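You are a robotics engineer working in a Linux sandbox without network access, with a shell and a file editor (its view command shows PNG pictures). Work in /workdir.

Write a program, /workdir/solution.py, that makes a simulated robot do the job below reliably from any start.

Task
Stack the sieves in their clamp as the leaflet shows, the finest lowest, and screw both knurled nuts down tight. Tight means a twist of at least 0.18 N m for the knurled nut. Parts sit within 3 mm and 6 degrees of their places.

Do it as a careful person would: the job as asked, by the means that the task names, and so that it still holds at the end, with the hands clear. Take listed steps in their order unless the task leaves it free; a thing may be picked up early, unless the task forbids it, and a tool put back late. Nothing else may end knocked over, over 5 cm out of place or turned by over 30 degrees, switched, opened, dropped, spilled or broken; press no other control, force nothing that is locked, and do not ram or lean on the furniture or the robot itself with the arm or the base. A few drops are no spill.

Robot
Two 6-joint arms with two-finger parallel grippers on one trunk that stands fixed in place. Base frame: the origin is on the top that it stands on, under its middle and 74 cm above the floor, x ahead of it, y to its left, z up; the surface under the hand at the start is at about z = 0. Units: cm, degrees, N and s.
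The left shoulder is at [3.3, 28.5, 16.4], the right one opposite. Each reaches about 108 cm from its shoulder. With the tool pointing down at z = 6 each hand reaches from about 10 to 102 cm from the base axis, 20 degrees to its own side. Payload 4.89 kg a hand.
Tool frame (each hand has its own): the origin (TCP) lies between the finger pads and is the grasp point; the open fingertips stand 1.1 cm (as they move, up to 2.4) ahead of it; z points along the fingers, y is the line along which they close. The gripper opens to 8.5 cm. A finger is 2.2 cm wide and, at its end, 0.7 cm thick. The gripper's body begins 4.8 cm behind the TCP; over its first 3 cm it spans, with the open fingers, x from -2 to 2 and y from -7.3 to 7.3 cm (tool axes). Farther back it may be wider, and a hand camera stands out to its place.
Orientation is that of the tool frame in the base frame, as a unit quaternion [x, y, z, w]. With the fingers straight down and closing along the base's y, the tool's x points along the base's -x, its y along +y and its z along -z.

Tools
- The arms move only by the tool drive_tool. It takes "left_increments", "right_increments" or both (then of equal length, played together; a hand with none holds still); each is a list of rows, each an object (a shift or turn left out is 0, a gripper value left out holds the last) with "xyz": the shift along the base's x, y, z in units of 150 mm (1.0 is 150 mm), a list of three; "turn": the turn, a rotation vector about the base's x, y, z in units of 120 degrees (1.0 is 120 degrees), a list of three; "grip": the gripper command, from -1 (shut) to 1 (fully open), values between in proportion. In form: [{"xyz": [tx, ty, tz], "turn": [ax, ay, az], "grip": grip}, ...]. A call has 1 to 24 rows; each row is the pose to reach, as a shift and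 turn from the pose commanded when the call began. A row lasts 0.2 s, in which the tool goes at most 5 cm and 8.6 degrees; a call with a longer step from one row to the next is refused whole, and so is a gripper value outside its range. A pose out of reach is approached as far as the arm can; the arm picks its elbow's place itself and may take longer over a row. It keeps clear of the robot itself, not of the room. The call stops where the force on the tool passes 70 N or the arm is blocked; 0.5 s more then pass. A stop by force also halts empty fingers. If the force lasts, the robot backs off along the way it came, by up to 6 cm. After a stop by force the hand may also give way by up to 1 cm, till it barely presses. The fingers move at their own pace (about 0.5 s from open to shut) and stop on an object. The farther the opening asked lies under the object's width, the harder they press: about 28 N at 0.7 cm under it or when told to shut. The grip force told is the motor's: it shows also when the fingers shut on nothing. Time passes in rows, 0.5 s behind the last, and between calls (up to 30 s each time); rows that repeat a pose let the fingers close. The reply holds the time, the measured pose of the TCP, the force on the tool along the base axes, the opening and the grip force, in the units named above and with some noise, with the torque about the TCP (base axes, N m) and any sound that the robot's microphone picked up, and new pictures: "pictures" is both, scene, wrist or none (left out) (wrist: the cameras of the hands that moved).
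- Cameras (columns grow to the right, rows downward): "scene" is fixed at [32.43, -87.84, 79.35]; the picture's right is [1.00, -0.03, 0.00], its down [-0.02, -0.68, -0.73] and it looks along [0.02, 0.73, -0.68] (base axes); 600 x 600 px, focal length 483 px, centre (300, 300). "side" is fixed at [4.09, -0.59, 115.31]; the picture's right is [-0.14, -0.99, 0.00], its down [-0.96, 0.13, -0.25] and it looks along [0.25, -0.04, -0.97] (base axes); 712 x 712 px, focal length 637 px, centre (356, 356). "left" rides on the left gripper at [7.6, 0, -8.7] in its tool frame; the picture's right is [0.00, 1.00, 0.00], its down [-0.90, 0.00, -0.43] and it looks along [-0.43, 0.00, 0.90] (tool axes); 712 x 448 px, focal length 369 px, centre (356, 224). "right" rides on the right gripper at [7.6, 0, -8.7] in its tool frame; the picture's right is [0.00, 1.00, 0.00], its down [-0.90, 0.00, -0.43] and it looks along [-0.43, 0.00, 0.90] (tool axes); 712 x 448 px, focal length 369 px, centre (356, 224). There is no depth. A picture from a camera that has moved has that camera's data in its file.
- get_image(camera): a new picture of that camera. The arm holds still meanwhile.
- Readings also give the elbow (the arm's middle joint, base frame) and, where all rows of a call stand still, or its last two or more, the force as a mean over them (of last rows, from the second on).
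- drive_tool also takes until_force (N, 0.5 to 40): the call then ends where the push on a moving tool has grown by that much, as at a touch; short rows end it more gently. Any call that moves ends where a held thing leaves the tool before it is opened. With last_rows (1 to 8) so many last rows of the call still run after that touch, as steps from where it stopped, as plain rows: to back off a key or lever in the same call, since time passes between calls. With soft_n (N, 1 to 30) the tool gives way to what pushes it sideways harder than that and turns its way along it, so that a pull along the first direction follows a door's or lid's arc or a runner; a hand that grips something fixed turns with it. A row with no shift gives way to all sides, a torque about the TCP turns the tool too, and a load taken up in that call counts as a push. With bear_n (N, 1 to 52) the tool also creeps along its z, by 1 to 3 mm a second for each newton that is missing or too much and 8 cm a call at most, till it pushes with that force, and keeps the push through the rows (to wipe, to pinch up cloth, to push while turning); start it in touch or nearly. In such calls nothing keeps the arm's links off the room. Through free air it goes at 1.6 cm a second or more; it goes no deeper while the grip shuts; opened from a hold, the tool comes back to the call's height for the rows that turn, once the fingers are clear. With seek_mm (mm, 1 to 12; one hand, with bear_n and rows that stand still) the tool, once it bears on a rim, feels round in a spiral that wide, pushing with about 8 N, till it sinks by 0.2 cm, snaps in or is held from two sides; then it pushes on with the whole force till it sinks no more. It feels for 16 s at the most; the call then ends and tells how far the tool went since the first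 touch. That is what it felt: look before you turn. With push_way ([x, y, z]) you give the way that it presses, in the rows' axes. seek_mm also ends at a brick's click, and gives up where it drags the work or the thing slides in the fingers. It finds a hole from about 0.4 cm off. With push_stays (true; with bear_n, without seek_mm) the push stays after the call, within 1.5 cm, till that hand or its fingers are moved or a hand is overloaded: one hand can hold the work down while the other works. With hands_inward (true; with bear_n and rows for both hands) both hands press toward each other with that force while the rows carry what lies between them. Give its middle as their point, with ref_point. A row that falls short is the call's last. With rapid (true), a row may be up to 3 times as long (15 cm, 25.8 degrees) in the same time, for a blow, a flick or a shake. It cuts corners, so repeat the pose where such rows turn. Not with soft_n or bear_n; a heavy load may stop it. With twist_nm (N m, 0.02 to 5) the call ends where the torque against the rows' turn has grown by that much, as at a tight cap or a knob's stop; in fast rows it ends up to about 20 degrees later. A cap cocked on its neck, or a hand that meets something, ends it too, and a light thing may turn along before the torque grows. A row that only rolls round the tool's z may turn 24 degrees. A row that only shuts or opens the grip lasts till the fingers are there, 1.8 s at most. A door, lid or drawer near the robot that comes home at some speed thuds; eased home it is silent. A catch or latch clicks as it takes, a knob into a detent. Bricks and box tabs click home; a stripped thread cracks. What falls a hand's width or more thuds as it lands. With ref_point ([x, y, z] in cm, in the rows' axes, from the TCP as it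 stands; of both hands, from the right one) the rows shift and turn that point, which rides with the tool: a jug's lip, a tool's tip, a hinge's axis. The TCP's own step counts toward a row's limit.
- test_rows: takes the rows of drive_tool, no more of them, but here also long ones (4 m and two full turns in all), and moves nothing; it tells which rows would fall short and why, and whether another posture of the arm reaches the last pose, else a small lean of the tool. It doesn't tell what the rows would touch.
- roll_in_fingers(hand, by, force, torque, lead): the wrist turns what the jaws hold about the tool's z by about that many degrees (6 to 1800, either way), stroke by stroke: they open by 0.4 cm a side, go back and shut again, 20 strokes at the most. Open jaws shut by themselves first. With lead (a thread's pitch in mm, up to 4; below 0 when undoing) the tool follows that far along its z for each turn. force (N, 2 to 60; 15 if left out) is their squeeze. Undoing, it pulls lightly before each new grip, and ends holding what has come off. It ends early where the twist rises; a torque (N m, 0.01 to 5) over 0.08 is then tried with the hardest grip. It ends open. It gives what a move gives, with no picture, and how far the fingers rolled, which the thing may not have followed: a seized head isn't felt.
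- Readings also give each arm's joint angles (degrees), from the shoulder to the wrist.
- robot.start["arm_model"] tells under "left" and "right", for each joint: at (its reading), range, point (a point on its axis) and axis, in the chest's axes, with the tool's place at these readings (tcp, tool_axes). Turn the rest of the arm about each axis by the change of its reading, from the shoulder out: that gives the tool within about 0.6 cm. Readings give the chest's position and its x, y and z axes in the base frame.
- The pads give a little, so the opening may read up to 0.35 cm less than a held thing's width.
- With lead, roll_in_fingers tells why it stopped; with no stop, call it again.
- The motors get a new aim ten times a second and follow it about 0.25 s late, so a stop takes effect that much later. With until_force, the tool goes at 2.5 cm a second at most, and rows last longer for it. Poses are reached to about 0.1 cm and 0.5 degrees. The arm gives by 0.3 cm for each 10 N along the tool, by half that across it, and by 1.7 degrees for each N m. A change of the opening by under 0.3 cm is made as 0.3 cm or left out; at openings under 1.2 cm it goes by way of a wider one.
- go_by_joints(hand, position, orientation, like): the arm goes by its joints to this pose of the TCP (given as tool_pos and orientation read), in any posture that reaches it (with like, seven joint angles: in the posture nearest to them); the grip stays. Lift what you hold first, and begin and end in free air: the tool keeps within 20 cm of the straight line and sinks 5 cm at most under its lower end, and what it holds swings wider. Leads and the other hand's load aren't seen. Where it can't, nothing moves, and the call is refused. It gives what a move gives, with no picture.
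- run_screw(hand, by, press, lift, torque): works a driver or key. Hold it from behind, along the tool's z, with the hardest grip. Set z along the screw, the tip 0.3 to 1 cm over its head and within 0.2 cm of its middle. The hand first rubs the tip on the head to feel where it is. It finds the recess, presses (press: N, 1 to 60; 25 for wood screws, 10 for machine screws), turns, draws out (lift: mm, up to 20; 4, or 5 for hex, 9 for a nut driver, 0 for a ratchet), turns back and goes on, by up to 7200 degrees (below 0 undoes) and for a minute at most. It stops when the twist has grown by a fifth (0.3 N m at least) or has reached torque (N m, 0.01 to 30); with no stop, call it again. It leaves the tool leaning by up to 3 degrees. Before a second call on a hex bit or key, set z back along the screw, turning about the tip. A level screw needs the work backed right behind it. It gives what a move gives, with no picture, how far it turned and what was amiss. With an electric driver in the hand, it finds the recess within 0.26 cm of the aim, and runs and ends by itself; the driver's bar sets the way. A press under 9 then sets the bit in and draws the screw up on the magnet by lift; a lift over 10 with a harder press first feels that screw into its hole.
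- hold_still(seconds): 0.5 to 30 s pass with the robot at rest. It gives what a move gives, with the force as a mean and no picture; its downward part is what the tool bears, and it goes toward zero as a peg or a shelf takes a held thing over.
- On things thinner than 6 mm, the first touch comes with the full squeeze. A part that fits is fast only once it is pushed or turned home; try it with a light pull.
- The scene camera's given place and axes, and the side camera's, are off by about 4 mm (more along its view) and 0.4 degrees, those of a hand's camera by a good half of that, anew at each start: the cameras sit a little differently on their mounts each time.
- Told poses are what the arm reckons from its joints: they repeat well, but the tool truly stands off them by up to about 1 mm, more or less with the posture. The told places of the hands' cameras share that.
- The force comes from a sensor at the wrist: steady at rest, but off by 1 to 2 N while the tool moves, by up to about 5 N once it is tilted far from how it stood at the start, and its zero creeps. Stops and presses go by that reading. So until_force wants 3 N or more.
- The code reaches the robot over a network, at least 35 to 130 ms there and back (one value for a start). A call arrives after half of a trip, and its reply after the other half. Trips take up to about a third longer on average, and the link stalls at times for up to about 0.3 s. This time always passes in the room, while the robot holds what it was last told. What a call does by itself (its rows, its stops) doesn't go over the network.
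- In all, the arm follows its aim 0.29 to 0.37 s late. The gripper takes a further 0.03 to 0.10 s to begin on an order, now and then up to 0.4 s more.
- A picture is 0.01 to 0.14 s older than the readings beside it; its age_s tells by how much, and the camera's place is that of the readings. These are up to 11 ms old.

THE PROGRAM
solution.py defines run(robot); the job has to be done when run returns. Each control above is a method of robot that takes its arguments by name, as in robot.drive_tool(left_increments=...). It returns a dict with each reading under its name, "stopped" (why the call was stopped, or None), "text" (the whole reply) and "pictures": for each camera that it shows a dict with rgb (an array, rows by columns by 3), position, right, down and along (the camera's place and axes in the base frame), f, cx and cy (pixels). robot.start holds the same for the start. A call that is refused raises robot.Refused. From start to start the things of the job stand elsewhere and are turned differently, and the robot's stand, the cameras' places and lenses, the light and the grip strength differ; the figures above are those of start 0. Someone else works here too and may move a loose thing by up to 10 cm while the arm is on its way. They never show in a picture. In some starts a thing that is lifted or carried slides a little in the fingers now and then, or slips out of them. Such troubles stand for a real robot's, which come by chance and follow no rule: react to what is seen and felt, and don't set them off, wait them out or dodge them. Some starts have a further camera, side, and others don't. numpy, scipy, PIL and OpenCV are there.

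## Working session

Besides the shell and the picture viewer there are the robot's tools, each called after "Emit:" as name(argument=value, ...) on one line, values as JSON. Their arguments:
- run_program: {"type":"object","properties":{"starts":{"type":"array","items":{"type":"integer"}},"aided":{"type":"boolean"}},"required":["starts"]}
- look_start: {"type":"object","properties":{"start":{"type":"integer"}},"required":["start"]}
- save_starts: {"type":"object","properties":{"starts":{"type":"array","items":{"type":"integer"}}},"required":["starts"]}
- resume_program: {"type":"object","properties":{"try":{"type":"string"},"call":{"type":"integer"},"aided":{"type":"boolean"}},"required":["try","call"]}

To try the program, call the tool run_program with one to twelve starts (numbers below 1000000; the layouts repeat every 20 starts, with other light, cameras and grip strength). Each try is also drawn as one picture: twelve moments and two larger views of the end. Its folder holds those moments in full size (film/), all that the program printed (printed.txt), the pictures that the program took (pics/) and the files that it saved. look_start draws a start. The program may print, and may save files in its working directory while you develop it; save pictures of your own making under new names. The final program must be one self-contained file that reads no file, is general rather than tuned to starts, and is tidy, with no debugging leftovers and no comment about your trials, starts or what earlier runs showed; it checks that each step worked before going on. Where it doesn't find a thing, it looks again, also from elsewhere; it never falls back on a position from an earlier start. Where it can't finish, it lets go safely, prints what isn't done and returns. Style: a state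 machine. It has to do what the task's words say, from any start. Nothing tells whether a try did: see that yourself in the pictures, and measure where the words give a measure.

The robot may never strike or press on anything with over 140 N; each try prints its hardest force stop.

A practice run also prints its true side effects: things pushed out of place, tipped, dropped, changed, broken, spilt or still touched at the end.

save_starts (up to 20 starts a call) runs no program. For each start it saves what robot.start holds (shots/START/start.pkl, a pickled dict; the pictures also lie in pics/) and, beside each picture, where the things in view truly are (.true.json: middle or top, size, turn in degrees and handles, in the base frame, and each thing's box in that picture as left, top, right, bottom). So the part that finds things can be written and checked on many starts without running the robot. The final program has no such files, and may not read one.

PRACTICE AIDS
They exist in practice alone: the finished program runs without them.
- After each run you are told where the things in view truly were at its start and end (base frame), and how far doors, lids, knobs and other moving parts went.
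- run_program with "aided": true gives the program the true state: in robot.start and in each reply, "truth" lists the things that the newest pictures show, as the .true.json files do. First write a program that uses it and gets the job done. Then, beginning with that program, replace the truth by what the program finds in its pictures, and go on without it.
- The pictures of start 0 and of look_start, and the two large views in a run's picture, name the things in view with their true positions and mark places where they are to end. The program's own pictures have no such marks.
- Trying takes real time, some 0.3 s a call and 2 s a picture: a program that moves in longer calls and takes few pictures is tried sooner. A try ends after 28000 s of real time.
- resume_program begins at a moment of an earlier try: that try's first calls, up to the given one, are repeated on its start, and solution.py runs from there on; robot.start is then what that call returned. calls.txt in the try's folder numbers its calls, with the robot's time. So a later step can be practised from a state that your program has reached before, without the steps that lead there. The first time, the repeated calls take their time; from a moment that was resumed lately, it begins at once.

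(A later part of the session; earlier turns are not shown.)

```bash
cd /workdir; ls; ls src dev runs | head -120; wc -l src/*.py; cat build.sh
```

```text
build.sh
dev
pics
runs
shots
solution.py
solution_v2.py
src
src_v1
src_v2
src_v3
start0
truth.py
dev:
base.py
drops.py
e1.py
e2.py
e3.py
e4.py
e5.py
e6.py
edit.py
env.py
fake.py
geo.py
harness.py
logs.py
mont.py
names.py
t_any.py
t_any2.py
t_bar.py
t_cam.py
t_clamp.py
t_col.py
t_dim.py
t_dim2.py
t_events.py
t_fall.py
t_far.py
t_far2.py
t_far3.py
t_find.py
t_fing.py
t_fit.py
t_hold.py
t_hold2.py
t_hold3.py
t_kin.py
t_lab.py
t_meas.py
t_pan.py
t_pitch.py
t_plan.py
t_probe.py
t_rim.py
t_rim2.py
t_scr.py
t_self.py
t_self2.py
t_slide.py
t_stud.py
t_stud2.py
t_stud3.py
t_stud4.py
t_surv.py
t_tip.py
t_wall.py
t_x.py
x1.py
x2.py
x3.py

runs:
003_start14
004_start0
005_start0
006_start12
007_start1
007_start2
007_start3
007_start8
008_start24
008_start25
008_start26
008_start27
008_start30
008_start31
008_start35
008_start57
009_start0
009_start2
009_start3
009_start4
010_start0
010_start2
011_start40
011_start41
011_start42
011_start45
011_start46
011_start47
011_start48
011_start49
011_start50
011_start51
011_start52
011_start53
012_start42
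013_start0
013_start2
013_start3
013_start5
013_start8
013_start9
014_start40
014_start41
014_start48
014_start49
014_start51
014_start53
015_start41
016_start41
017_start14
018_start42
018_start43
018_start44
018_start45
018_start46
018_start47
018_start50
018_start52
   89 src/a_head.py
  143 src/b_kin.py
  377 src/c_see.py
  159 src/d_find.py
  171 src/e_arm.py
  289 src/f_scene.py
  173 src/g_plan.py
  430 src/h_job.py
 1831 total
#!/bin/bash
# build.sh [dev [limit]]
cd /workdir
cat src/*.py > solution.py
if [ "$1" = dev ]; then
printf "\n_LIMIT=${2:-2400}\n_QUICK=${3:-0}\n_STATES='wake survey search approach hover grasp set_aside carry stack fit_bar fit_on_stud screw release inspect recover raise_clamp revisit regrasp finish give_up'.split()\n" >> solution.py
cat dev/harness.py >> solution.py
fi
python -c "import ast;ast.parse(open('/workdir/solution.py').read())"
```

```bash
cd /workdir; cat src/a_head.py src/b_kin.py
```

```text
"""Stack the sieves in their clamp, fit bar and washers, and screw both nuts down tight.

Units are cm, degrees and N in the robot's base frame. A hand pose is
[x, y, z, heading, tilt]: the fingers always close along a level line, the heading
is the way the hand camera faces, and a positive tilt leans the fingertips that way.
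"""
import itertools
from contextlib import suppress
from dataclasses import dataclass, field
from functools import cached_property, partial

import cv2
import numpy as np
from scipy.spatial.transform import Rotation

# ---------------------------------------------------------------- the kit

SIEVES = ("purple", "blue", "teal", "green", "yellow", "orange", "red")  # finest first
STACK = ("pan",) + SIEVES + ("lid",)
STEPS = STACK + ("bar", "washer", "washer", "nut", "nut")


@dataclass(frozen=True)
class Shape:
    radius: float  # what it takes up on the table
    height: float
    width: float  # between the pads
    pinch: float  # height of the fingertips over its underside
    opening: float  # of the fingers as they come and go


CUP = Shape(2.79, 2.6, 5.6, 1.0, 7.0)
SHAPES = {
    **{name: CUP for name in ("pan",) + SIEVES},
    "lid": Shape(2.73, 2.4, 2.4, 1.3, 4.2),
    "bar": Shape(1.3, 1.4, 2.6, 0.3, 4.4),
    "washer": Shape(1.09, 1.0, 2.2, 0.25, 3.8),
    "nut": Shape(1.45, 1.6, 2.9, 0.35, 4.5),
}
BORE, SPIGOT, LID_TOP, KNOB = 2.5, 0.65, 1.07, 1.18
BAR_HALF, HOLE, COLLAR = 8.5, 0.45, 0.6
BASE_HALF, BASE_TOP, RING, RING_TOP, FLOOR = (9.47, 4.98), 1.8, 3.06, 2.6, 1.9
SPAN, POST, SHOULDER, STUD, STUD_TOP = 7.0, 0.74, 20.4, 0.375, 23.8
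LYING = 101.8  # the lean of a fallen clamp, which rests on an edge of its base and the tips of its studs
PITCH = 2.0  # of the stack
THREAD = 1.25  # mm a turn
TWISTS = (0.28, 0.25, 0.22)  # N m; the task asks for 0.18, and a weak grip may not pass the first on

UP = np.array([0.0, 0.0, 1.0])


class Setback(Exception):
    """A step did not work out; it may be tried again."""


class Bump(Setback):
    """An arm ran into something."""


class Stuck(Exception):
    """The job cannot go on."""


def wrap(angle, period=360.0):
    return (angle + period / 2) % period - period / 2


def unit(angle):
    """Level unit vector(s) at a bearing."""
    a = np.radians(angle)
    return np.stack([np.cos(a), np.sin(a), np.zeros_like(a)], -1)


def bearing(v):
    return np.degrees(np.arctan2(v[..., 1], v[..., 0]))


def norm(v):
    return np.linalg.norm(v, axis=-1)


def dot(a, b):
    return (a * b).sum(-1)


def at_height(point, z):
    return np.array([point[0], point[1], z], float)


# ---------------------------------------------------------------- the robot's shape

MIRROR = {"right": 1.0, "left": -1.0}
ROOT = np.array([6.0, -42.0, 16.4])  # of the right arm; the left one mirrors it
UPPER_ARM, FOREARM, WRIST_SIDE, WRIST_AHEAD, HAND_LENGTH = 42.5, 39.2, 13.4, 10.0, 24.2
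JOINT_LOW = np.array([-165.0, -90.0, 15.0, -60.0, 25.0, -168.0])
JOINT_HIGH = np.array([165.0, 105.0, 156.0, 265.0, 155.0, 168.0])
OPEN = 8.5


def pose(point, heading, tilt=0.0):
    return np.array([*point, heading, tilt], float)


def raised(p, dz):
    return p + np.array([0, 0, dz, 0, 0])


def backed(p, distance=6.0):
    return pose(p[:3] - distance * tool_axes(p)[:, 2], *p[3:])


def tool_axes(p):
    """Rotation matrix (or matrices) of hand poses."""
    ahead, side = unit(p[..., 3]), unit(p[..., 3] + 90)
    t = np.radians(p[..., 4])[..., None]
    return np.stack([-ahead * np.cos(t) - UP * np.sin(t), side, ahead * np.sin(t) - UP * np.cos(t)], -1)


def tip_lead(opening):
    """How far the fingertips stand ahead of the TCP."""
    sine = 0.643 - (OPEN - opening) / 11.4
    return 1.1 + 5.7 * (np.sqrt(1 - sine**2) - 0.766)


def hand_balls(opening):
    """The hand as balls (x, y, z, radius) in the tool frame."""
    dy, dz = (opening - OPEN) / 2, tip_lead(opening) - 1.1
    finger = [(0.7, 4.65, 0.7, 0.42, 1), (0.65, 4.7, -0.3, 0.52, 1), (0.55, 4.9, -1.5, 0.75, 1),
              (0.5, 5.3, -2.9, 1.1, 1), (0.5, 6.7, -4.0, 0.9, 1), (0.4, 6.6, -6.2, 0.95, 0.6),
              (0.5, 6.2, -8.5, 1.0, 0.3), (1.1, 3.6, -5.0, 1.0, 0.7)]
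    balls = [(sx * x, sy * (y + dy * share), z + dz * share, r)
             for x, y, z, r, share in finger for sx in (1, -1) for sy in (1, -1)]
    balls += [(0, 1.8, -7.0, 2.2), (0, -1.8, -7.0, 2.2), (8.1, 0, -9.8, 3.1), (5.0, 0, -11.5, 1.9)]
    balls += [(0, 0, z, 4.2) for z in (-10.5, -14, -17.5, -21, -24.2, -27)]
    return np.array(balls)


def arm_chain(side, poses):
    """Inverse kinematics, elbow up: joint angles, the balls of the inner arm and of the outer arm."""
    flip = np.array([1.0, MIRROR[side], 1.0])
    axes = tool_axes(poses)
    x_axis, z_axis = axes[..., 0] * flip, axes[..., 2] * flip
    wrist = poses[:, :3] * flip - HAND_LENGTH * z_axis - ROOT
    with np.errstate(invalid="ignore"):
        pan = bearing(wrist) - np.degrees(np.arcsin(WRIST_SIDE / norm(wrist[:, :2])))
        out, inward = unit(pan), unit(pan + 90)
        dip = np.arctan2(-dot(z_axis, out), -z_axis[:, 2])
        ahead = out * np.cos(dip)[:, None] - UP * np.sin(dip)[:, None]
        knuckle = wrist - WRIST_AHEAD * ahead
        r, h = dot(knuckle, out), knuckle[:, 2]
        bend = np.arccos((r**2 + h**2 - UPPER_ARM**2 - FOREARM**2) / (2 * UPPER_ARM * FOREARM))
    lean = np.arctan2(r, h) - np.arctan2(FOREARM * np.sin(bend), UPPER_ARM + FOREARM * np.cos(bend))
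    roll = np.arctan2(dot(np.cross(-ahead, x_axis), z_axis), dot(-ahead, x_axis))
    joints = np.column_stack([pan, np.degrees(np.column_stack(
        [lean, bend, lean + bend - dip, np.arccos(dot(z_axis, inward)), roll]))])
    elbow = UPPER_ARM * (out * np.sin(lean)[:, None] + UP * np.cos(lean)[:, None])
    fore_end = knuckle - 12.7 * inward
    inner = [(inward * d, 6.3) for d in (0, 5, 10, 15.8)]
    inner += [(13.8 * inward + elbow * s, 5.5) for s in np.linspace(0.15, 1, 7)]
    outer = [(elbow + inward * d, 6.0) for d in (1, 8, 14)]
    outer += [(elbow + (fore_end - elbow) * s, 5.9) for s in np.linspace(0.14, 1.04, 8)]
    outer += [(knuckle - inward * d, 4.2) for d in (14.5, 9, 4.5, 0)] + [(wrist - 5 * ahead, 4.1)]

    def balls(parts):
        return np.stack([np.column_stack([(c + ROOT) * flip, np.full(len(c), r)]) for c, r in parts], 1)

    return joints, balls(inner), balls(outer)


def carried(balls, poses):
    """Balls of the tool frame at each of the poses."""
    centres = poses[:, None, :3] + np.einsum("nij,kj->nki", tool_axes(poses), balls[:, :3])
    return np.concatenate([centres, np.broadcast_to(balls[:, 3:], centres.shape[:2] + (1,))], -1)


def ball_gap(a, b):
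    return (norm(a[:, :, None, :3] - b[:, None, :, :3]) - a[:, :, None, 3] - b[:, None, :, 3]).min((1, 2))


def prism(centre, top, radius=0.0, half=(0.0, 0.0), angle=0.0, bottom=-1.0):
    """An upright obstacle whose ground plan is a rounded rectangle."""
    return [centre[0], centre[1], np.cos(np.radians(angle)), np.sin(np.radians(angle)), *half, radius, bottom, top]


def prism_gap(balls, prisms):
    x, y, c, s, hx, hy, radius, bottom, top = np.array(prisms, float).T
    dx, dy, z = balls[..., 0, None] - x, balls[..., 1, None] - y, balls[..., 2, None]
    level = np.hypot(np.maximum(abs(dx * c + dy * s) - hx, 0), np.maximum(abs(dy * c - dx * s) - hy, 0)) - radius
    upright = np.maximum(bottom - z, z - top)
    gap = np.hypot(np.maximum(level, 0), np.maximum(upright, 0)) + np.minimum(np.maximum(level, upright), 0)
    return (gap - balls[..., 3, None]).min((-1, -2))


def arm_foot(side):
    centre = ROOT * [1, MIRROR[side], 1]
    return [prism(centre, 24, 6.2), prism(centre, 2.5, 7.7)]


FAR_AWAY = [prism((1000, 0), 0)]
WALL = [prism((86, 0), 200, half=(10, 200))]  # behind the table
CAMERA_STAND = [prism((0, 0), 8, 5.2), prism((-2, 0), 12, half=(10, 3), bottom=7),
                prism((-3, 0), 40, 1.8, (3, 0)), prism((-12, 0), 120, 2.0, (7, 0), bottom=40)]


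def clearance(side, poses, tool, prisms, other_arm, margin):
    """The room to spare round the arm at each pose; far below zero where the pose is out of reach."""
    joints, inner, outer = arm_chain(side, poses)
    hand, wrist = carried(tool, poses), outer[:, -5:]
    gap = np.minimum.reduce([
        prism_gap(hand, prisms) - margin,
        prism_gap(outer, prisms) - margin - 0.6,
        prism_gap(inner, prisms) - 0.9,
        prism_gap(hand, arm_foot(side)) - 2.9,
        prism_gap(wrist, arm_foot(side)) - 1.6,
        prism_gap(outer, arm_foot(side)),
        ball_gap(np.concatenate([hand, wrist], 1), inner) - 2.0,
        ball_gap(hand[:, tool[:, 2] > -13], outer[:, :-2]),
        ball_gap(np.concatenate([hand[:, tool[:, 3] > 2], outer], 1), other_arm[None]) - 3.5,
        (hand[..., 2] - hand[..., 3]).min(1) + 1.5,
    ])
    return np.where(((joints > JOINT_LOW) & (joints < JOINT_HIGH)).all(1), gap, -99.0)


def sampled(way, stride=4.5, turn=7.5):
    """The poses along straight legs through the waypoints, the first left out."""
    poses = []
    for a, b in zip(way, way[1:]):
        n = int(np.ceil(max(norm(b[:3] - a[:3]) / stride, norm(b[3:] - a[3:]) / turn, 1e-6)))
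        poses += [a + (b - a) * (i + 1) / n for i in range(n)]
    return np.array(poses)
```

```bash
cd /workdir; cat src/c_see.py
```

```text
# ---------------------------------------------------------------- pictures and outlines

ANY, DARK, VIVID = range(3)  # what lies on the inner side of an edge
FAINT = 1.5  # grey levels a pixel; a weaker edge does not count


@dataclass(frozen=True)
class Camera:
    """A hand camera's place and axes in the tool frame, and the colour that the table has for it."""
    place: np.ndarray
    axes: np.ndarray
    table: np.ndarray
    matched: float = 0.0  # how well its picture of the fingers bore this out


NOMINAL = Camera(np.array([7.58, 0.0, -8.72]), Rotation.from_euler("zy", [90, -25.5], degrees=True).as_matrix(),
                 np.full(3, 150.0))


class View:
    """A hand camera's picture, placed by the tool's pose."""

    def __init__(self, picture, camera, tcp, tool, opening):
        self.rgb = np.asarray(picture["rgb"], np.float32)
        self.f, self.centre = picture["f"], np.array([picture["cx"], picture["cy"]]) - 0.5
        self.camera, self.tcp, self.tool, self.opening = camera, tcp, tool, opening
        self.eye, self.axes = tcp + tool @ camera.place, tool @ camera.axes

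    def project(self, points):
        seen = (points - self.eye) @ self.axes
        return self.centre + self.f * seen[..., :2] / np.maximum(seen[..., 2:], 0.5)

    def on_level(self, pixels, z):
        """Where the rays of these pixels meet a height."""
        rays = np.concatenate([(pixels - self.centre) / self.f, np.ones_like(pixels[..., :1])], -1) @ self.axes.T
        return self.eye + rays * (z - self.eye[2]) / np.minimum(rays[..., 2:], -0.05)

    @cached_property
    def open_to_view(self):
        """1 where the fingers hide nothing."""
        mask = np.zeros(self.rgb.shape[:2], np.float32)
        mask[3:-3, 3:-3] = 1
        y, z = self.opening / 2, tip_lead(self.opening)
        pad = [(1.2, y - 0.05, z + 0.1), (1.2, y + 0.85, z + 0.1), (1.2, y - 0.05, z - 3.9), (1.2, y + 1.7, z - 3.9)]
        links = [(1.5, y, z - 3.3), (1.5, y + 1.8, z - 3.0), (1.6, y + 4.2, z - 4.5), (1.6, y, z - 6), (1.6, y + 4.2, z - 6)]
        for corners, side in itertools.product((pad, links), (1, -1)):
            box = np.array([(sx * x, side * y, z) for x, y, z in corners for sx in (1, -1)])
            hull = cv2.convexHull(self.project(self.tcp + box @ self.tool.T).astype(np.float32))
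            cv2.fillConvexPoly(mask, np.round(hull).astype(np.int32), 0)
        return mask

    def table_colour(self):
        """The commonest bright colour in the part of the table that the robot works on."""
        rows, columns = np.mgrid[4:self.rgb.shape[0]:6, 4:self.rgb.shape[1]:6]
        spots = self.on_level(np.stack([columns, rows], -1).astype(float), 0)
        inside = (self.open_to_view[rows, columns] > 0) & (abs(spots[..., 0] - 28) < 18) & (abs(spots[..., 1]) < 58)
        colours = self.rgb[rows, columns][inside] + 1
        warmth = colours[:, 0] / colours[:, 2]
        return np.median(colours[(warmth >= np.quantile(warmth, 0.4)) & (warmth <= np.quantile(warmth, 0.8))], 0)

    @cached_property
    def balanced(self):
        """The picture in units of the table's colour."""
        image = cv2.GaussianBlur(self.rgb, (0, 0), 0.7) / self.camera.table.astype(np.float32)
        coarse = image[::6, ::6].reshape(-1, 3)
        table = coarse[(np.ptp(coarse, axis=1) < 0.06 * coarse.mean(1)) & (coarse.mean(1) > 0.5)]
        return image / np.float32(np.median(table) if len(table) > 200 else 1)

    @cached_property
    def chroma(self):
        """Two colour coordinates; the table's are zero."""
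        r, g, b = cv2.split(self.balanced)
        return np.dstack([r - g, (r + g - 2 * b) / 3**0.5])

    @cached_property
    def tint(self):
        """The chroma in a form that shade does not change."""
        return self.chroma / (self.balanced.sum(-1, keepdims=True) + 0.15)

    def hiding(self, *bodies):
        """The view's mask with the convex hulls of further sets of points blanked."""
        mask = self.open_to_view.copy()
        for points in bodies:
            hull = cv2.convexHull(np.clip(self.project(points), -9999, 9999).astype(np.float32))
            cv2.fillConvexPoly(mask, np.round(hull).astype(np.int32), 0)
        return mask

    @cached_property
    def slopes(self):
        """Gradients by column and by row of brightness, vividness and the two tints."""
        layers = np.dstack([150 * self.balanced.mean(-1), 160 * norm(self.chroma), 250 * self.tint])
        return [cv2.Sobel(layers, cv2.CV_32F, *order, scale=1 / 8) for order in ((1, 0), (0, 1))]

    def edge_strength(self, pixels, normals, inside):
        """How strong an edge of the given kind is at each pixel, across its outward normal."""
        across = sum(sample(slope, pixels) * normals[..., i, None] for i, slope in enumerate(self.slopes))
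        either = norm(across[..., [0, 2, 3]])
        return np.maximum(np.choose(inside, [either, across[..., 0], -across[..., 1]]), 0)


def sample(image, pixels):
    flat = pixels.reshape(-1, 1, 2).astype(np.float32)
    values = np.concatenate([cv2.remap(image, flat[i:i + 30000], None, cv2.INTER_LINEAR) for i in range(0, len(flat), 30000)])
    return values.reshape(pixels.shape[:-1] + image.shape[2:])


def edges(points, tangents, inside):
    """Edge points as rows of place, direction (anticlockwise round what they bound) and kind."""
    points = np.asarray(points, float).reshape(-1, 3)
    return np.column_stack([points, np.broadcast_to(tangents, points.shape), np.full(len(points), inside)])


def line(a, b, count, inside=ANY):
    return edges(np.linspace(a, b, count), np.subtract(b, a) / norm(np.subtract(b, a)), inside)


def arc(radius, z, eye=None, near=True, inside=ANY, centre=(0, 0), count=48, hollow=False):
    """A level circle; given the eye, only its part that faces the eye, or only the rest."""
    angles = np.arange(count) * 360 / count
    points = at_height(centre, z) + radius * unit(angles)
    keep = np.ones(count, bool) if eye is None else (dot(eye - points, unit(angles)) > 0) == near
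    return edges(points, unit(angles + (-90 if hollow else 90)), inside)[keep]


def flanks(radius, low, high, eye, count, inside=ANY, centre=(0, 0)):
    """The two straight sides of an upright cylinder."""
    towards = (eye - at_height(centre, 0))[:2]
    if norm(towards) < 1.3 * radius:
        return np.zeros((0, 7))
    half = np.degrees(np.arccos(radius / norm(towards)))
    left, right = (at_height(centre, 0) + radius * unit(bearing(towards) + s * half) for s in (1, -1))
    return np.vstack([line(left + low * UP, left + high * UP, count, inside),
                      line(right + high * UP, right + low * UP, count, inside)])


def can(radius, low, high, eye, inside=ANY, centre=(0, 0), count=48):
    """The silhouette of an upright cylinder."""
    return np.vstack([arc(radius, high, eye, False, inside, centre, count), arc(radius, low, eye, True, inside, centre, count)])


def posed(shape, origin, axes=np.eye(3)):
    """An outline with its own frame put at this place."""
    def outline(eye):
        rows = shape((eye - origin) @ axes)
        return np.column_stack([origin + rows[:, :3] @ axes.T, rows[:, 3:6] @ axes.T, rows[:, 6]])

    return outline


def rectangle(half, z, count):
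    corners = [np.array([sx * half[0], sy * half[1], z]) for sx, sy in ((1, 1), (-1, 1), (-1, -1), (1, -1))]
    return np.vstack([line(a + 0.06 * (b - a), b + 0.06 * (a - b), max(4, int(count * norm(b - a) / 4 / sum(half))))
                      for a, b in zip(corners, corners[1:] + corners[:1])])


@dataclass
class Fit:
    """Where a body stands, and the share of its outline that was in view and that was found there."""
    origin: np.ndarray
    axes: np.ndarray
    in_view: float = 0.0
    found: float = 0.0

    @property
    def angle(self):
        return bearing(self.axes[:, 0])

    @property
    def lean(self):
        return np.degrees(np.arccos(min(self.axes[2, 2], 1.0)))


def level_axes(angle):
    return np.stack([unit(angle), unit(angle + 90.0), UP], -1)


def leaned(axes, about_x, about_y):
    return axes @ Rotation.from_rotvec([about_x, about_y, 0], degrees=True).as_matrix()


def projected(view, outline, origin, axes):
    points = origin[..., None, :] + outline[:, :3] @ np.swapaxes(axes, -1, -2)
    pixels = view.project(points)
    along = view.project(points + 0.02 * outline[:, 3:6] @ np.swapaxes(axes, -1, -2)) - pixels
    along /= norm(along)[..., None] + 1e-9
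    return points, pixels, np.stack([-along[..., 1], along[..., 0]], -1)


def best_shift(view, shape, origin, axes, shifts, turns=(0.0,), mask=None):
    """The shift and level turn at which an outline lies best on the picture's edges."""
    outline = shape((view.eye - origin) @ axes)
    mask = view.open_to_view if mask is None else mask
    best = (-1.0, origin, axes)
    for turn, batch in itertools.product(turns, np.array_split(shifts, len(shifts) // 300 + 1)):
        turned = level_axes(turn) @ axes
        _, pixels, normals = projected(view, outline, origin + batch, turned)
        strength = view.edge_strength(pixels, normals, outline[:, 6].astype(int))
        shown = sample(mask, pixels)
        score = (shown * strength / (strength + 6)).sum(1) / (shown.sum(1) + 0.25 * len(outline))
        if score.max() > best[0]:
            best = (score.max(), origin + batch[score.argmax()], turned)
    return best[1:]


def refine(view, shape, origin, axes, spread, reaches=(4, 3, 2, 1.5), mask=None):
    """Fit an outline to the picture's edges; spread holds how far each shift and turn (body axes) is in doubt."""
    mask = view.open_to_view if mask is None else mask
    scale = np.array(spread, float) * [1, 1, 1, *[np.pi / 180] * 3]
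    moved = np.zeros(6)
    for reach in reaches:
        outline = shape((view.eye - origin) @ axes)
        points, pixels, normals = projected(view, outline, origin, axes)
        steps = np.arange(-reach - 1, reach + 1.01, 0.25)
        profile = view.edge_strength(pixels[:, None] + steps[:, None] * normals[:, None], normals[:, None],
                                     outline[:, 6:].astype(int))
        profile = cv2.GaussianBlur(profile.astype(np.float32), (9, 1), 1.8, borderType=cv2.BORDER_REPLICATE)
        peaks = (profile[:, 1:-1] >= profile[:, :-2]) & (profile[:, 1:-1] > profile[:, 2:])
        rated = peaks * np.sqrt(profile[:, 1:-1]) * np.exp(-0.5 * (steps[1:-1] / reach) ** 2)
        offset, strength = steps[1:-1][rated.argmax(1)], (peaks * profile[:, 1:-1])[np.arange(len(rated)), rated.argmax(1)]
        shown = sample(mask, pixels) > 0.99
        motions = [np.broadcast_to(a, points.shape) for a in axes.T] + [np.cross(a, points - origin) for a in axes.T]
        jacobian = np.stack([dot(view.project(points + 1e-3 * m) - pixels, normals) * 1e3 for m in motions], 1) * scale
        step = np.zeros(6)
        for _ in range(5):
            weight = shown * strength / (strength + 4) / (1 + ((offset - jacobian @ step) / (0.35 * reach)) ** 2) ** 2
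            step = np.linalg.solve(jacobian.T * weight @ jacobian + np.eye(6), jacobian.T @ (weight * offset) - moved)
        moved += step
        origin = origin + axes @ (step * scale)[:3]
        axes = axes @ Rotation.from_rotvec((step * scale)[3:]).as_matrix()
    on_edge = (abs(offset - jacobian @ step) < 0.6 + 0.02 * view.f / norm(view.eye - origin)) & (strength > FAINT)
    return Fit(origin, axes, shown.mean(), (shown & on_edge).sum() / max(shown.sum(), 1))


def fit_place(view, outline, guess, reach, step, reaches, mask):
    """Fit a round outline whose height is known."""
    start = best_shift(view, outline, guess, np.eye(3), grid(reach, step), mask=mask)
    return refine(view, outline, *start, (0.2, 0.2, 0, 0, 0, 0), reaches, mask)


def fit_height(view, outline, guess, axes):
    """Fit an outline that can only have gone down or a little up."""
    start = best_shift(view, outline, guess, axes, np.arange(-1.0, 0.6, 0.04)[:, None] * UP)
    return refine(view, outline, *start, (0.03, 0.03, 0.3, 0, 0, 0), (2, 1.5))


FINGER_EDGES = (  # of the open finger on the picture's left, in the tool frame
    ((-1.07, -4.27, -2.4), (-1.07, -4.27, 0.2), 14, DARK), ((-0.57, -4.245, 1.0), (0.63, -4.245, 1.0), 10, DARK),
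    ((1.13, -4.36, 0.7), (1.13, -4.84, 0.71), 8, DARK), ((0.73, -5.61, -1.19), (0.73, -5.62, -2.19), 10, DARK),
    ((1.38, -5.53, -3.67), (1.38, -5.98, -3.83), 8, DARK), ((1.13, -4.42, -2.5), (1.13, -4.42, 0.4), 12, ANY),
    ((1.13, -4.9, -2.67), (1.13, -4.55, -2.69), 6, ANY))


def fingers_outline(eye):
    """Both open fingers, measured from the camera's nominal place."""
    place, flip = NOMINAL.place, np.array([1, -1, 1])
    return np.vstack([line(a - place, b - place, count, inside) for a, b, count, inside in FINGER_EDGES]
                     + [line(b * flip - place, a * flip - place, count, inside) for a, b, count, inside in FINGER_EDGES])


def fitted_camera(picture, table):
    """The camera's mount as the open fingers in its picture show it."""
    view = View(picture, NOMINAL, np.zeros(3), np.eye(3), OPEN)
    frame = np.pad(np.ones(np.array(view.rgb.shape[:2]) - 6, np.float32), 3)
    shifts = grid(0.8, 0.1)[:, None] + np.arange(-0.6, 0.7, 0.2)[:, None] * UP
    origin, axes = best_shift(view, fingers_outline, NOMINAL.place, np.eye(3), shifts.reshape(-1, 3), mask=frame)
    fit = refine(view, fingers_outline, origin, axes, (0.5, 0.5, 0.5, 0.25, 0.25, 0.25), (5, 3, 2, 1.5), frame)
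    return Camera(NOMINAL.place + (NOMINAL.place - fit.origin) @ fit.axes, fit.axes.T @ NOMINAL.axes, table, fit.found)


def grid(reach, step):
    """Level shifts up to a reach, the shortest first."""
    line_up = np.arange(-round(reach / step), round(reach / step) + 1) * step
    shifts = np.array([(x, y, 0.0) for x in line_up for y in line_up])
    return shifts[np.argsort(norm(shifts), kind="stable")][:(norm(shifts) <= reach + step / 2).sum()]


def sieve_outline(eye):
    return np.vstack([can(CUP.radius, SPIGOT, CUP.height, eye, VIVID, count=72),
                      arc(BORE, CUP.height, 9 * eye, True, VIVID, count=72, hollow=True)])


def sieve_rim_outline(eye):
    """What shows of a sieve in the stack."""
    return np.vstack([arc(CUP.radius, CUP.height, eye, False, VIVID, count=72),
                      flanks(CUP.radius, SPIGOT + 0.2, CUP.height - 0.2, eye, 8, VIVID),
                      arc(BORE, CUP.height, 9 * eye, True, VIVID, count=96, hollow=True)])


def pan_outline(eye):
    """From afar only the rim shows, as one bright line; from close by the wall's foot does too."""
    if norm(eye) > 28:
        return np.vstack([arc(CUP.radius, CUP.height, count=60), arc(BORE, CUP.height, inside=DARK, count=60)])
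    return np.vstack([arc(CUP.radius, CUP.height, count=60), arc(BORE, CUP.height, count=60),
                      arc(CUP.radius, 0.75, eye, True, count=60), arc(BORE, 0.71, eye, False, count=40)])


def pan_rim_outline(eye):
    """What shows of the pan in the ring: its silhouette and the gleam on its near edge."""
    return np.vstack([can(CUP.radius, SPIGOT, CUP.height, eye, count=60), arc(2.71, CUP.height, 0.6 * eye, True, DARK, count=60)])


def lid_outline(eye):
    return np.vstack([can(CUP.radius, SPIGOT, LID_TOP, eye), can(KNOB, LID_TOP, SHAPES["lid"].height, eye, DARK)])


def washer_outline(eye):
    shape = SHAPES["washer"]
    return np.vstack([can(shape.radius, 0.1, shape.height, eye, DARK), arc(HOLE, shape.height, eye * 99, count=16)])


def nut_outline(eye):
    shape = SHAPES["nut"]
    return np.vstack([can(shape.radius, COLLAR, shape.height, eye, VIVID), arc(HOLE - 0.03, shape.height, count=16)])


def bar_outline(eye):
    """The top face; a hole counts for more, the more squarely it is seen."""
    shape = SHAPES["bar"]
    holes = [arc(HOLE + 0.02, shape.height, centre=(x, 0), count=int(40 * (eye[2] / norm(eye - (x, 0, 0))) ** 2) + 4) for x in (SPAN, -SPAN)]
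    return np.vstack([rectangle((BAR_HALF, shape.radius), shape.height, 70), *holes])


OUTLINES = {**{name: sieve_outline for name in SIEVES}, "pan": pan_outline, "lid": lid_outline,
            "washer": washer_outline, "nut": nut_outline, "bar": bar_outline}


def ring_outline(eye):
    return np.vstack([can(RING, BASE_TOP, RING_TOP, eye, DARK, count=72),
                      arc(BORE, RING_TOP, eye, True, DARK, hollow=True), arc(BORE, BASE_TOP, eye, False, DARK, hollow=True)])


def stud_outline(eye, x):
    return np.vstack([arc(STUD, STUD_TOP - 0.1, eye, False, centre=(x, 0), count=24),
                      flanks(STUD, SHOULDER + 0.3, STUD_TOP - 0.2, eye, 10, centre=(x, 0))])


def tip_outline(eye):
    """The end face of a stud, darker than the thread under it."""
    return np.vstack([arc(STUD + 0.015, 0, eye, True, DARK, count=28), arc(STUD + 0.015, 0, eye, False, count=20)])


def clamp_outline(eye, stack_top=0.0, barred=False):
    """The clamp without what the stack and the bar hide of it."""
    parts = [ring_outline(eye), rectangle(BASE_HALF, BASE_TOP, 90)]
    for x in (SPAN, -SPAN):
        parts += [flanks(POST, BASE_TOP + 1, SHOULDER - 0.3, eye, 14, centre=(x, 0))] + [stud_outline(eye, x)] * (not barred)
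    outline, bar = np.vstack(parts), SHAPES["bar"]
    screens = FAR_AWAY + [prism((0, 0), stack_top, CUP.radius, bottom=RING_TOP)] * (stack_top > RING_TOP)
    screens += [prism((0, 0), SHOULDER + bar.height, half=(BAR_HALF, bar.radius), bottom=SHOULDER)] * barred
    sight = np.linspace(outline[:, :3], eye, 60, axis=1)[:, 1:]
    outline = outline[prism_gap(np.pad(sight, ((0, 0), (0, 0), (0, 1))), screens) > 0.05]
    return np.vstack([outline] + [rectangle((BAR_HALF, bar.radius), SHOULDER + bar.height, 70)] * barred)


def tipped(lean):
    """The clamp's origin and axes, tipped over a long edge toward its y, in the frame in which it stood."""
    axes, edge = leaned(np.eye(3), -lean, 0), np.array([0, BASE_HALF[1], BASE_TOP * (lean > 90)])
    return np.array([0, edge[1] + edge[2], 0]) - axes @ edge, axes


def fallen_posts(heights):
    """Points of a fallen clamp's posts, in the frame in which it stood."""
    origin, axes = tipped(LYING)
    return origin + np.array([(x, 0, z) for x in (SPAN, -SPAN) for z in heights]) @ axes.T


def fallen_outline(eye):
    """A fallen clamp in the frame in which it stood: its posts, and the face of its base that shows best."""
    def own(eye):
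        side = posed(lambda _: rectangle((BASE_HALF[0], 0.76), 0, 50), np.array([0, -BASE_HALF[1], 1.04]), leaned(np.eye(3), 90, 0))
        posts = [flanks(radius, low, high, eye, count, centre=(x, 0)) for x in (SPAN, -SPAN)
                 for radius, low, high, count in ((POST, 5, SHOULDER - 0.3, 18), (STUD, SHOULDER + 0.3, STUD_TOP - 0.2, 5))]
        return np.vstack([rectangle(BASE_HALF, BASE_TOP, 40) if eye[2] > 14 else side(eye), *posts])

    return posed(own, *tipped(LYING))(eye)
```

```bash
cd /workdir; cat src/d_find.py
```

```text
# ---------------------------------------------------------------- finding things

HUES = {"red": 27, "orange": 52, "nut": 74, "yellow": 82, "green": 173, "teal": -136, "blue": -104, "purple": -73}
GREY_HUE = -105  # of bare metal, against the table's colour
BENCH = (np.array([-4.0, -72.0]), np.array([59.0, 60.0]))  # where loose parts can lie
LABEL_HALF, LABEL_SPAN = 28, (1.15, 2.0)  # degrees round the wall, heights on it
LEAFLET_HALF, LEAFLET_DEPTH = 21.0, 19.3
CELL = 0.2


def layer(view, name):
    """How much each pixel is of a colour, is bare metal, or is bright."""
    if name == "light":
        return np.log(view.balanced.mean(-1) + 0.05)
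    hue = HUES.get(name, GREY_HUE)
    along, aside = (view.tint @ unit(np.float32(angle))[:2] for angle in (hue, hue + 90))
    if name == "grey":
        return np.clip((along - 0.015) / 0.025, 0, 1) * (norm(view.tint) < 0.12)
    least = 0.11 if name in ("blue", "purple", "teal") else 0.06
    return np.clip((along - least) / 0.05, 0, 1) * np.clip(3 - abs(aside) / (0.085 * abs(along) + 0.003), 0, 1)


class Plan:
    """A view laid flat on a patch of the table, for averaging its layers over rings round each place."""

    def __init__(self, view, low, high):
        self.view = view
        x, y = np.meshgrid(*(np.arange(a - 4.4, b + 4.4, CELL) for a, b in zip(low, high)), indexing="ij")
        self.places = np.dstack([x, y, 0 * x])
        self.inside = (x >= low[0]) & (x <= high[0]) & (y >= low[1]) & (y <= high[1])
        self.levels, self.layers = {}, {}

    def mean(self, name, z, inner, outer):
        if name not in self.layers:
            self.layers[name] = layer(self.view, name).astype(np.float32)
        if z not in self.levels:
            self.levels[z] = self.view.project(self.places + z * UP).astype(np.float32)
        shown = cv2.remap(self.view.open_to_view, self.levels[z], None, cv2.INTER_NEAREST)
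        values = cv2.remap(self.layers[name], self.levels[z], None, cv2.INTER_LINEAR) * shown
        steps = np.arange(-round(outer / CELL), round(outer / CELL) + 1) * CELL
        radius = np.hypot(steps, steps[:, None])
        ring = ((radius >= inner) & (radius <= outer)).astype(np.float32)
        total, share = (cv2.filter2D(image, -1, ring / ring.sum()) for image in (values, shown))
        return np.where(share > 0.5, total / np.maximum(share, 0.5), np.nan)

    def likeness(self, kind):
        """From 0 to 1, how much each place looks like this kind of thing."""
        mean = self.mean
        if kind in SIEVES:
            tests = [mean(kind, 2.6, 2.45, 2.75), 1.5 * (1 - mean(kind, 2.6, 3.4, 4.2))]
        elif kind == "nut":
            tests = [mean(kind, 1.6, 0.6, 1.3), 1.6 - 2 * mean(kind, 1.6, 2.0, 2.7)]
        elif kind == "washer":
            tests = [(mean("light", 1.0, 1.7, 2.2) - mean("light", 1.0, 0.5, 1.0)) / 0.8, 1.5 * (1 - mean("grey", 1.0, 1.7, 2.5))]
        elif kind == "lid":
            tests = [(mean("light", 1.0, 1.8, 2.6) - mean("light", 2.6, 0, 0.9)) / 0.6, mean("grey", 1.0, 1.5, 2.6),
                     1.5 * (1 - mean("grey", 1.0, 3.5, 4.3))]
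        elif kind == "pan":
            tests = [mean("grey", 2.6, 0, 2.0), mean("grey", 2.6, 2.2, 2.7), 1.5 * (1 - mean("grey", 2.6, 3.4, 4.2)),
                     2 + (mean("light", 2.6, 0, 0.9) - mean("light", 2.6, 1.8, 2.7)) / 0.35]
        elif kind == "hole":
            tests = [(mean("light", 1.4, 0.7, 1.1) - mean("light", 1.4, 0, 0.3)) / 0.9, mean("grey", 1.4, 0.7, 1.1)]
        else:
            ring = mean("light", 2.6, 2.55, 3.0)
            tests = [(mean("light", 1.6, 0.5, 1.8) - ring) / 0.8, (mean("light", 1.6, 3.7, 4.4) - ring) / 0.8,
                     1.5 * mean("grey", 1.6, 3.7, 4.4)]
        return np.clip(np.nan_to_num(np.minimum.reduce(tests)), 0, 1) * self.inside + 0.01 * np.nan_to_num(tests[0])

    def seeds(self, kind, count):
        """The likeliest places, well apart."""
        score, seeds = self.likeness(kind), []
        while len(seeds) < count and score.max() > 0.42:
            row, column = np.unravel_index(score.argmax(), score.shape)
            seeds.append((self.places[row, column], min(score.max(), 1.0)))
            cv2.circle(score, (int(column), int(row)), int((4.5 if kind in STACK else 2.3) / CELL), 0, -1)
        return seeds


def fallen_seeds(view, count):
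    """The likeliest places and angles of a fallen clamp: two grey strips with bare table beside them."""
    grey, posts = layer(view, "grey").astype(np.float32) * view.open_to_view, fallen_posts(np.linspace(7, 19, 5))
    places = np.dstack(np.meshgrid(*map(np.arange, *BENCH, (0.8, 0.8)), [0])).reshape(-1, 1, 3)
    seeds = []
    for angle in np.arange(0.0, 360, 4):
        on, left, right = (sample(grey, view.project(places + (posts + [x, 0, 0]) @ level_axes(angle).T)).mean(1)
                           for x in (0, 1.8, -1.8))
        score = on - np.maximum(left, right)
        seeds.append((places[score.argmax(), 0], angle, score.max()))
    return sorted((seed for seed in seeds if seed[2] > 0.5), key=lambda seed: -seed[2])[:count]


def fit_on_table(view, shape, origin, angle, reach, turns=(0.0,)):
    origin, axes = best_shift(view, shape, origin, level_axes(angle), grid(reach, 0.15 if reach < 1.3 else 0.25), turns)
    return refine(view, shape, origin, axes, (0.5, 0.5, 0, 0, 0, 3 * (len(turns) > 1)), (3, 2, 1.5))


def sightings(view, plan, kind):
    """Things of this kind standing on the table in a view, as pairs of fit and merit."""
    if kind == "bar":
        holes = plan.seeds("hole", 14)
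        tries = [(fit_on_table(view, bar_outline, (a + b) / 2, bearing(b - a), 0.3, (-1, 0, 1)), min(p, q))
                 for (a, p), (b, q) in itertools.combinations(holes, 2) if abs(norm(a - b) - 2 * SPAN) < 0.6]
    elif kind == "clamp":
        rings = [(fit_on_table(view, ring_outline, seed, 0.0, 0.6), like) for seed, like in plan.seeds("ring", 2)]
        tries = [(fit_on_table(view, clamp_outline, ring.origin, 0.0, 0.1, np.arange(0, 180, 1.5)), like)
                 for ring, like in rings if ring.found > 0.5]
    elif kind == "fallen":
        tries = [(fit_on_table(view, fallen_outline, seed, angle, 3.5, (-2, -1, 0, 1, 2)), like)
                 for seed, angle, like in fallen_seeds(view, 2)]
    else:
        tries = [(fit_on_table(view, OUTLINES[kind], seed, 0.0, 1.8 if kind in STACK else 0.9), like)
                 for seed, like in plan.seeds(kind, 2 if kind in SIEVES else 4)]
    return [(fit, like * fit.found * fit.in_view) for fit, like in tries if fit.found > 0.42 and fit.in_view > 0.5]


def label_bearing(view, origin, axes):
    """Which way a sieve's label faces, about its own axis, or None where the view does not show it."""
    angles = np.arange(0.0, 360)
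    wall = CUP.radius * unit(angles)[:, None] + np.linspace(*LABEL_SPAN, 7)[:, None] * UP
    pixels = view.project(origin + wall @ axes.T)
    sight = (view.eye - origin) @ axes - wall[:, 0]
    shown = (dot(sight, unit(angles)) > 0.14 * norm(sight)) & (sample(view.open_to_view, pixels).min(1) > 0.99)
    white = np.log(np.sort(sample(view.balanced, pixels).min(-1), 1)[:, 3:].mean(1) + 0.1)

    def mean(first, last):
        turns = [np.roll(np.where(shown, white, np.nan), -i) for i in range(first, last + 1)]
        return np.mean(turns, 0)

    rise = np.nan_to_num(np.minimum(mean(1, 2) - mean(-2, -1), 1.3 * (mean(1, 12) - mean(-8, -1))))
    fall = np.nan_to_num(np.minimum(mean(-2, -1) - mean(1, 2), 1.3 * (mean(-12, -1) - mean(1, 8))))
    sharp = np.nan_to_num(abs(mean(1, 1) - mean(-1, -1)))
    ends = np.roll(rise * (1 + sharp), LABEL_HALF) + np.roll(fall * (1 + sharp), -LABEL_HALF)
    return angles[ends.argmax()] if ends.max() > 0.24 else None


def leaflet_prisms(views):
    """The leaflet, a sloping sheet behind the parts, as a flight of steps."""
    x, y = np.meshgrid(np.arange(34, 74, 0.5), np.arange(-70, 60, 0.5), indexing="ij")
    places, votes, shown = np.dstack([x, y, np.full_like(x, 0.5)]), 0, 0
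    for view in views:
        pixels = view.project(places)
        mask = sample(view.open_to_view, pixels)
        votes = votes + mask * np.clip(norm(sample(cv2.blur(view.tint, (3, 3)), pixels)) / 0.008 - 2.4, -1, 1)
        shown = shown + mask
    paper = (votes / (shown + 0.3)).astype(np.float32)
    near = np.dstack(np.meshgrid(np.arange(-16, 16.1, 0.5), np.arange(-28, 28.1, 0.5), [0], indexing="ij"))
    best = (-np.inf, None, None)
    for angle in np.arange(-24.0, 25, 1.5):
        deep, wide = dot(near, unit(angle)), abs(dot(near, unit(angle + 90)))
        pattern = np.where((deep > 0) & (wide < LEAFLET_HALF), 1, -1) * (abs(deep) < 4) * (wide < LEAFLET_HALF + 4)
        score = cv2.filter2D(paper, -1, pattern.astype(np.float32), borderType=cv2.BORDER_CONSTANT)
        if score.max() > best[0]:
            best = (score.max(), places[np.unravel_index(score.argmax(), score.shape)], angle)
    _, foot, angle = best
    steps = (0, 0.6, 1.2, 1.9, 2.6, 3.3, 4, 5, 6.5, 9, 12, 15.3)
    return [prism(foot + unit(angle) * (a + LEAFLET_DEPTH) / 2, 0.8 + 1.73 * b, 0, ((LEAFLET_DEPTH - a) / 2, LEAFLET_HALF + 0.7), angle)
            for a, b in zip(steps, steps[1:])]
```

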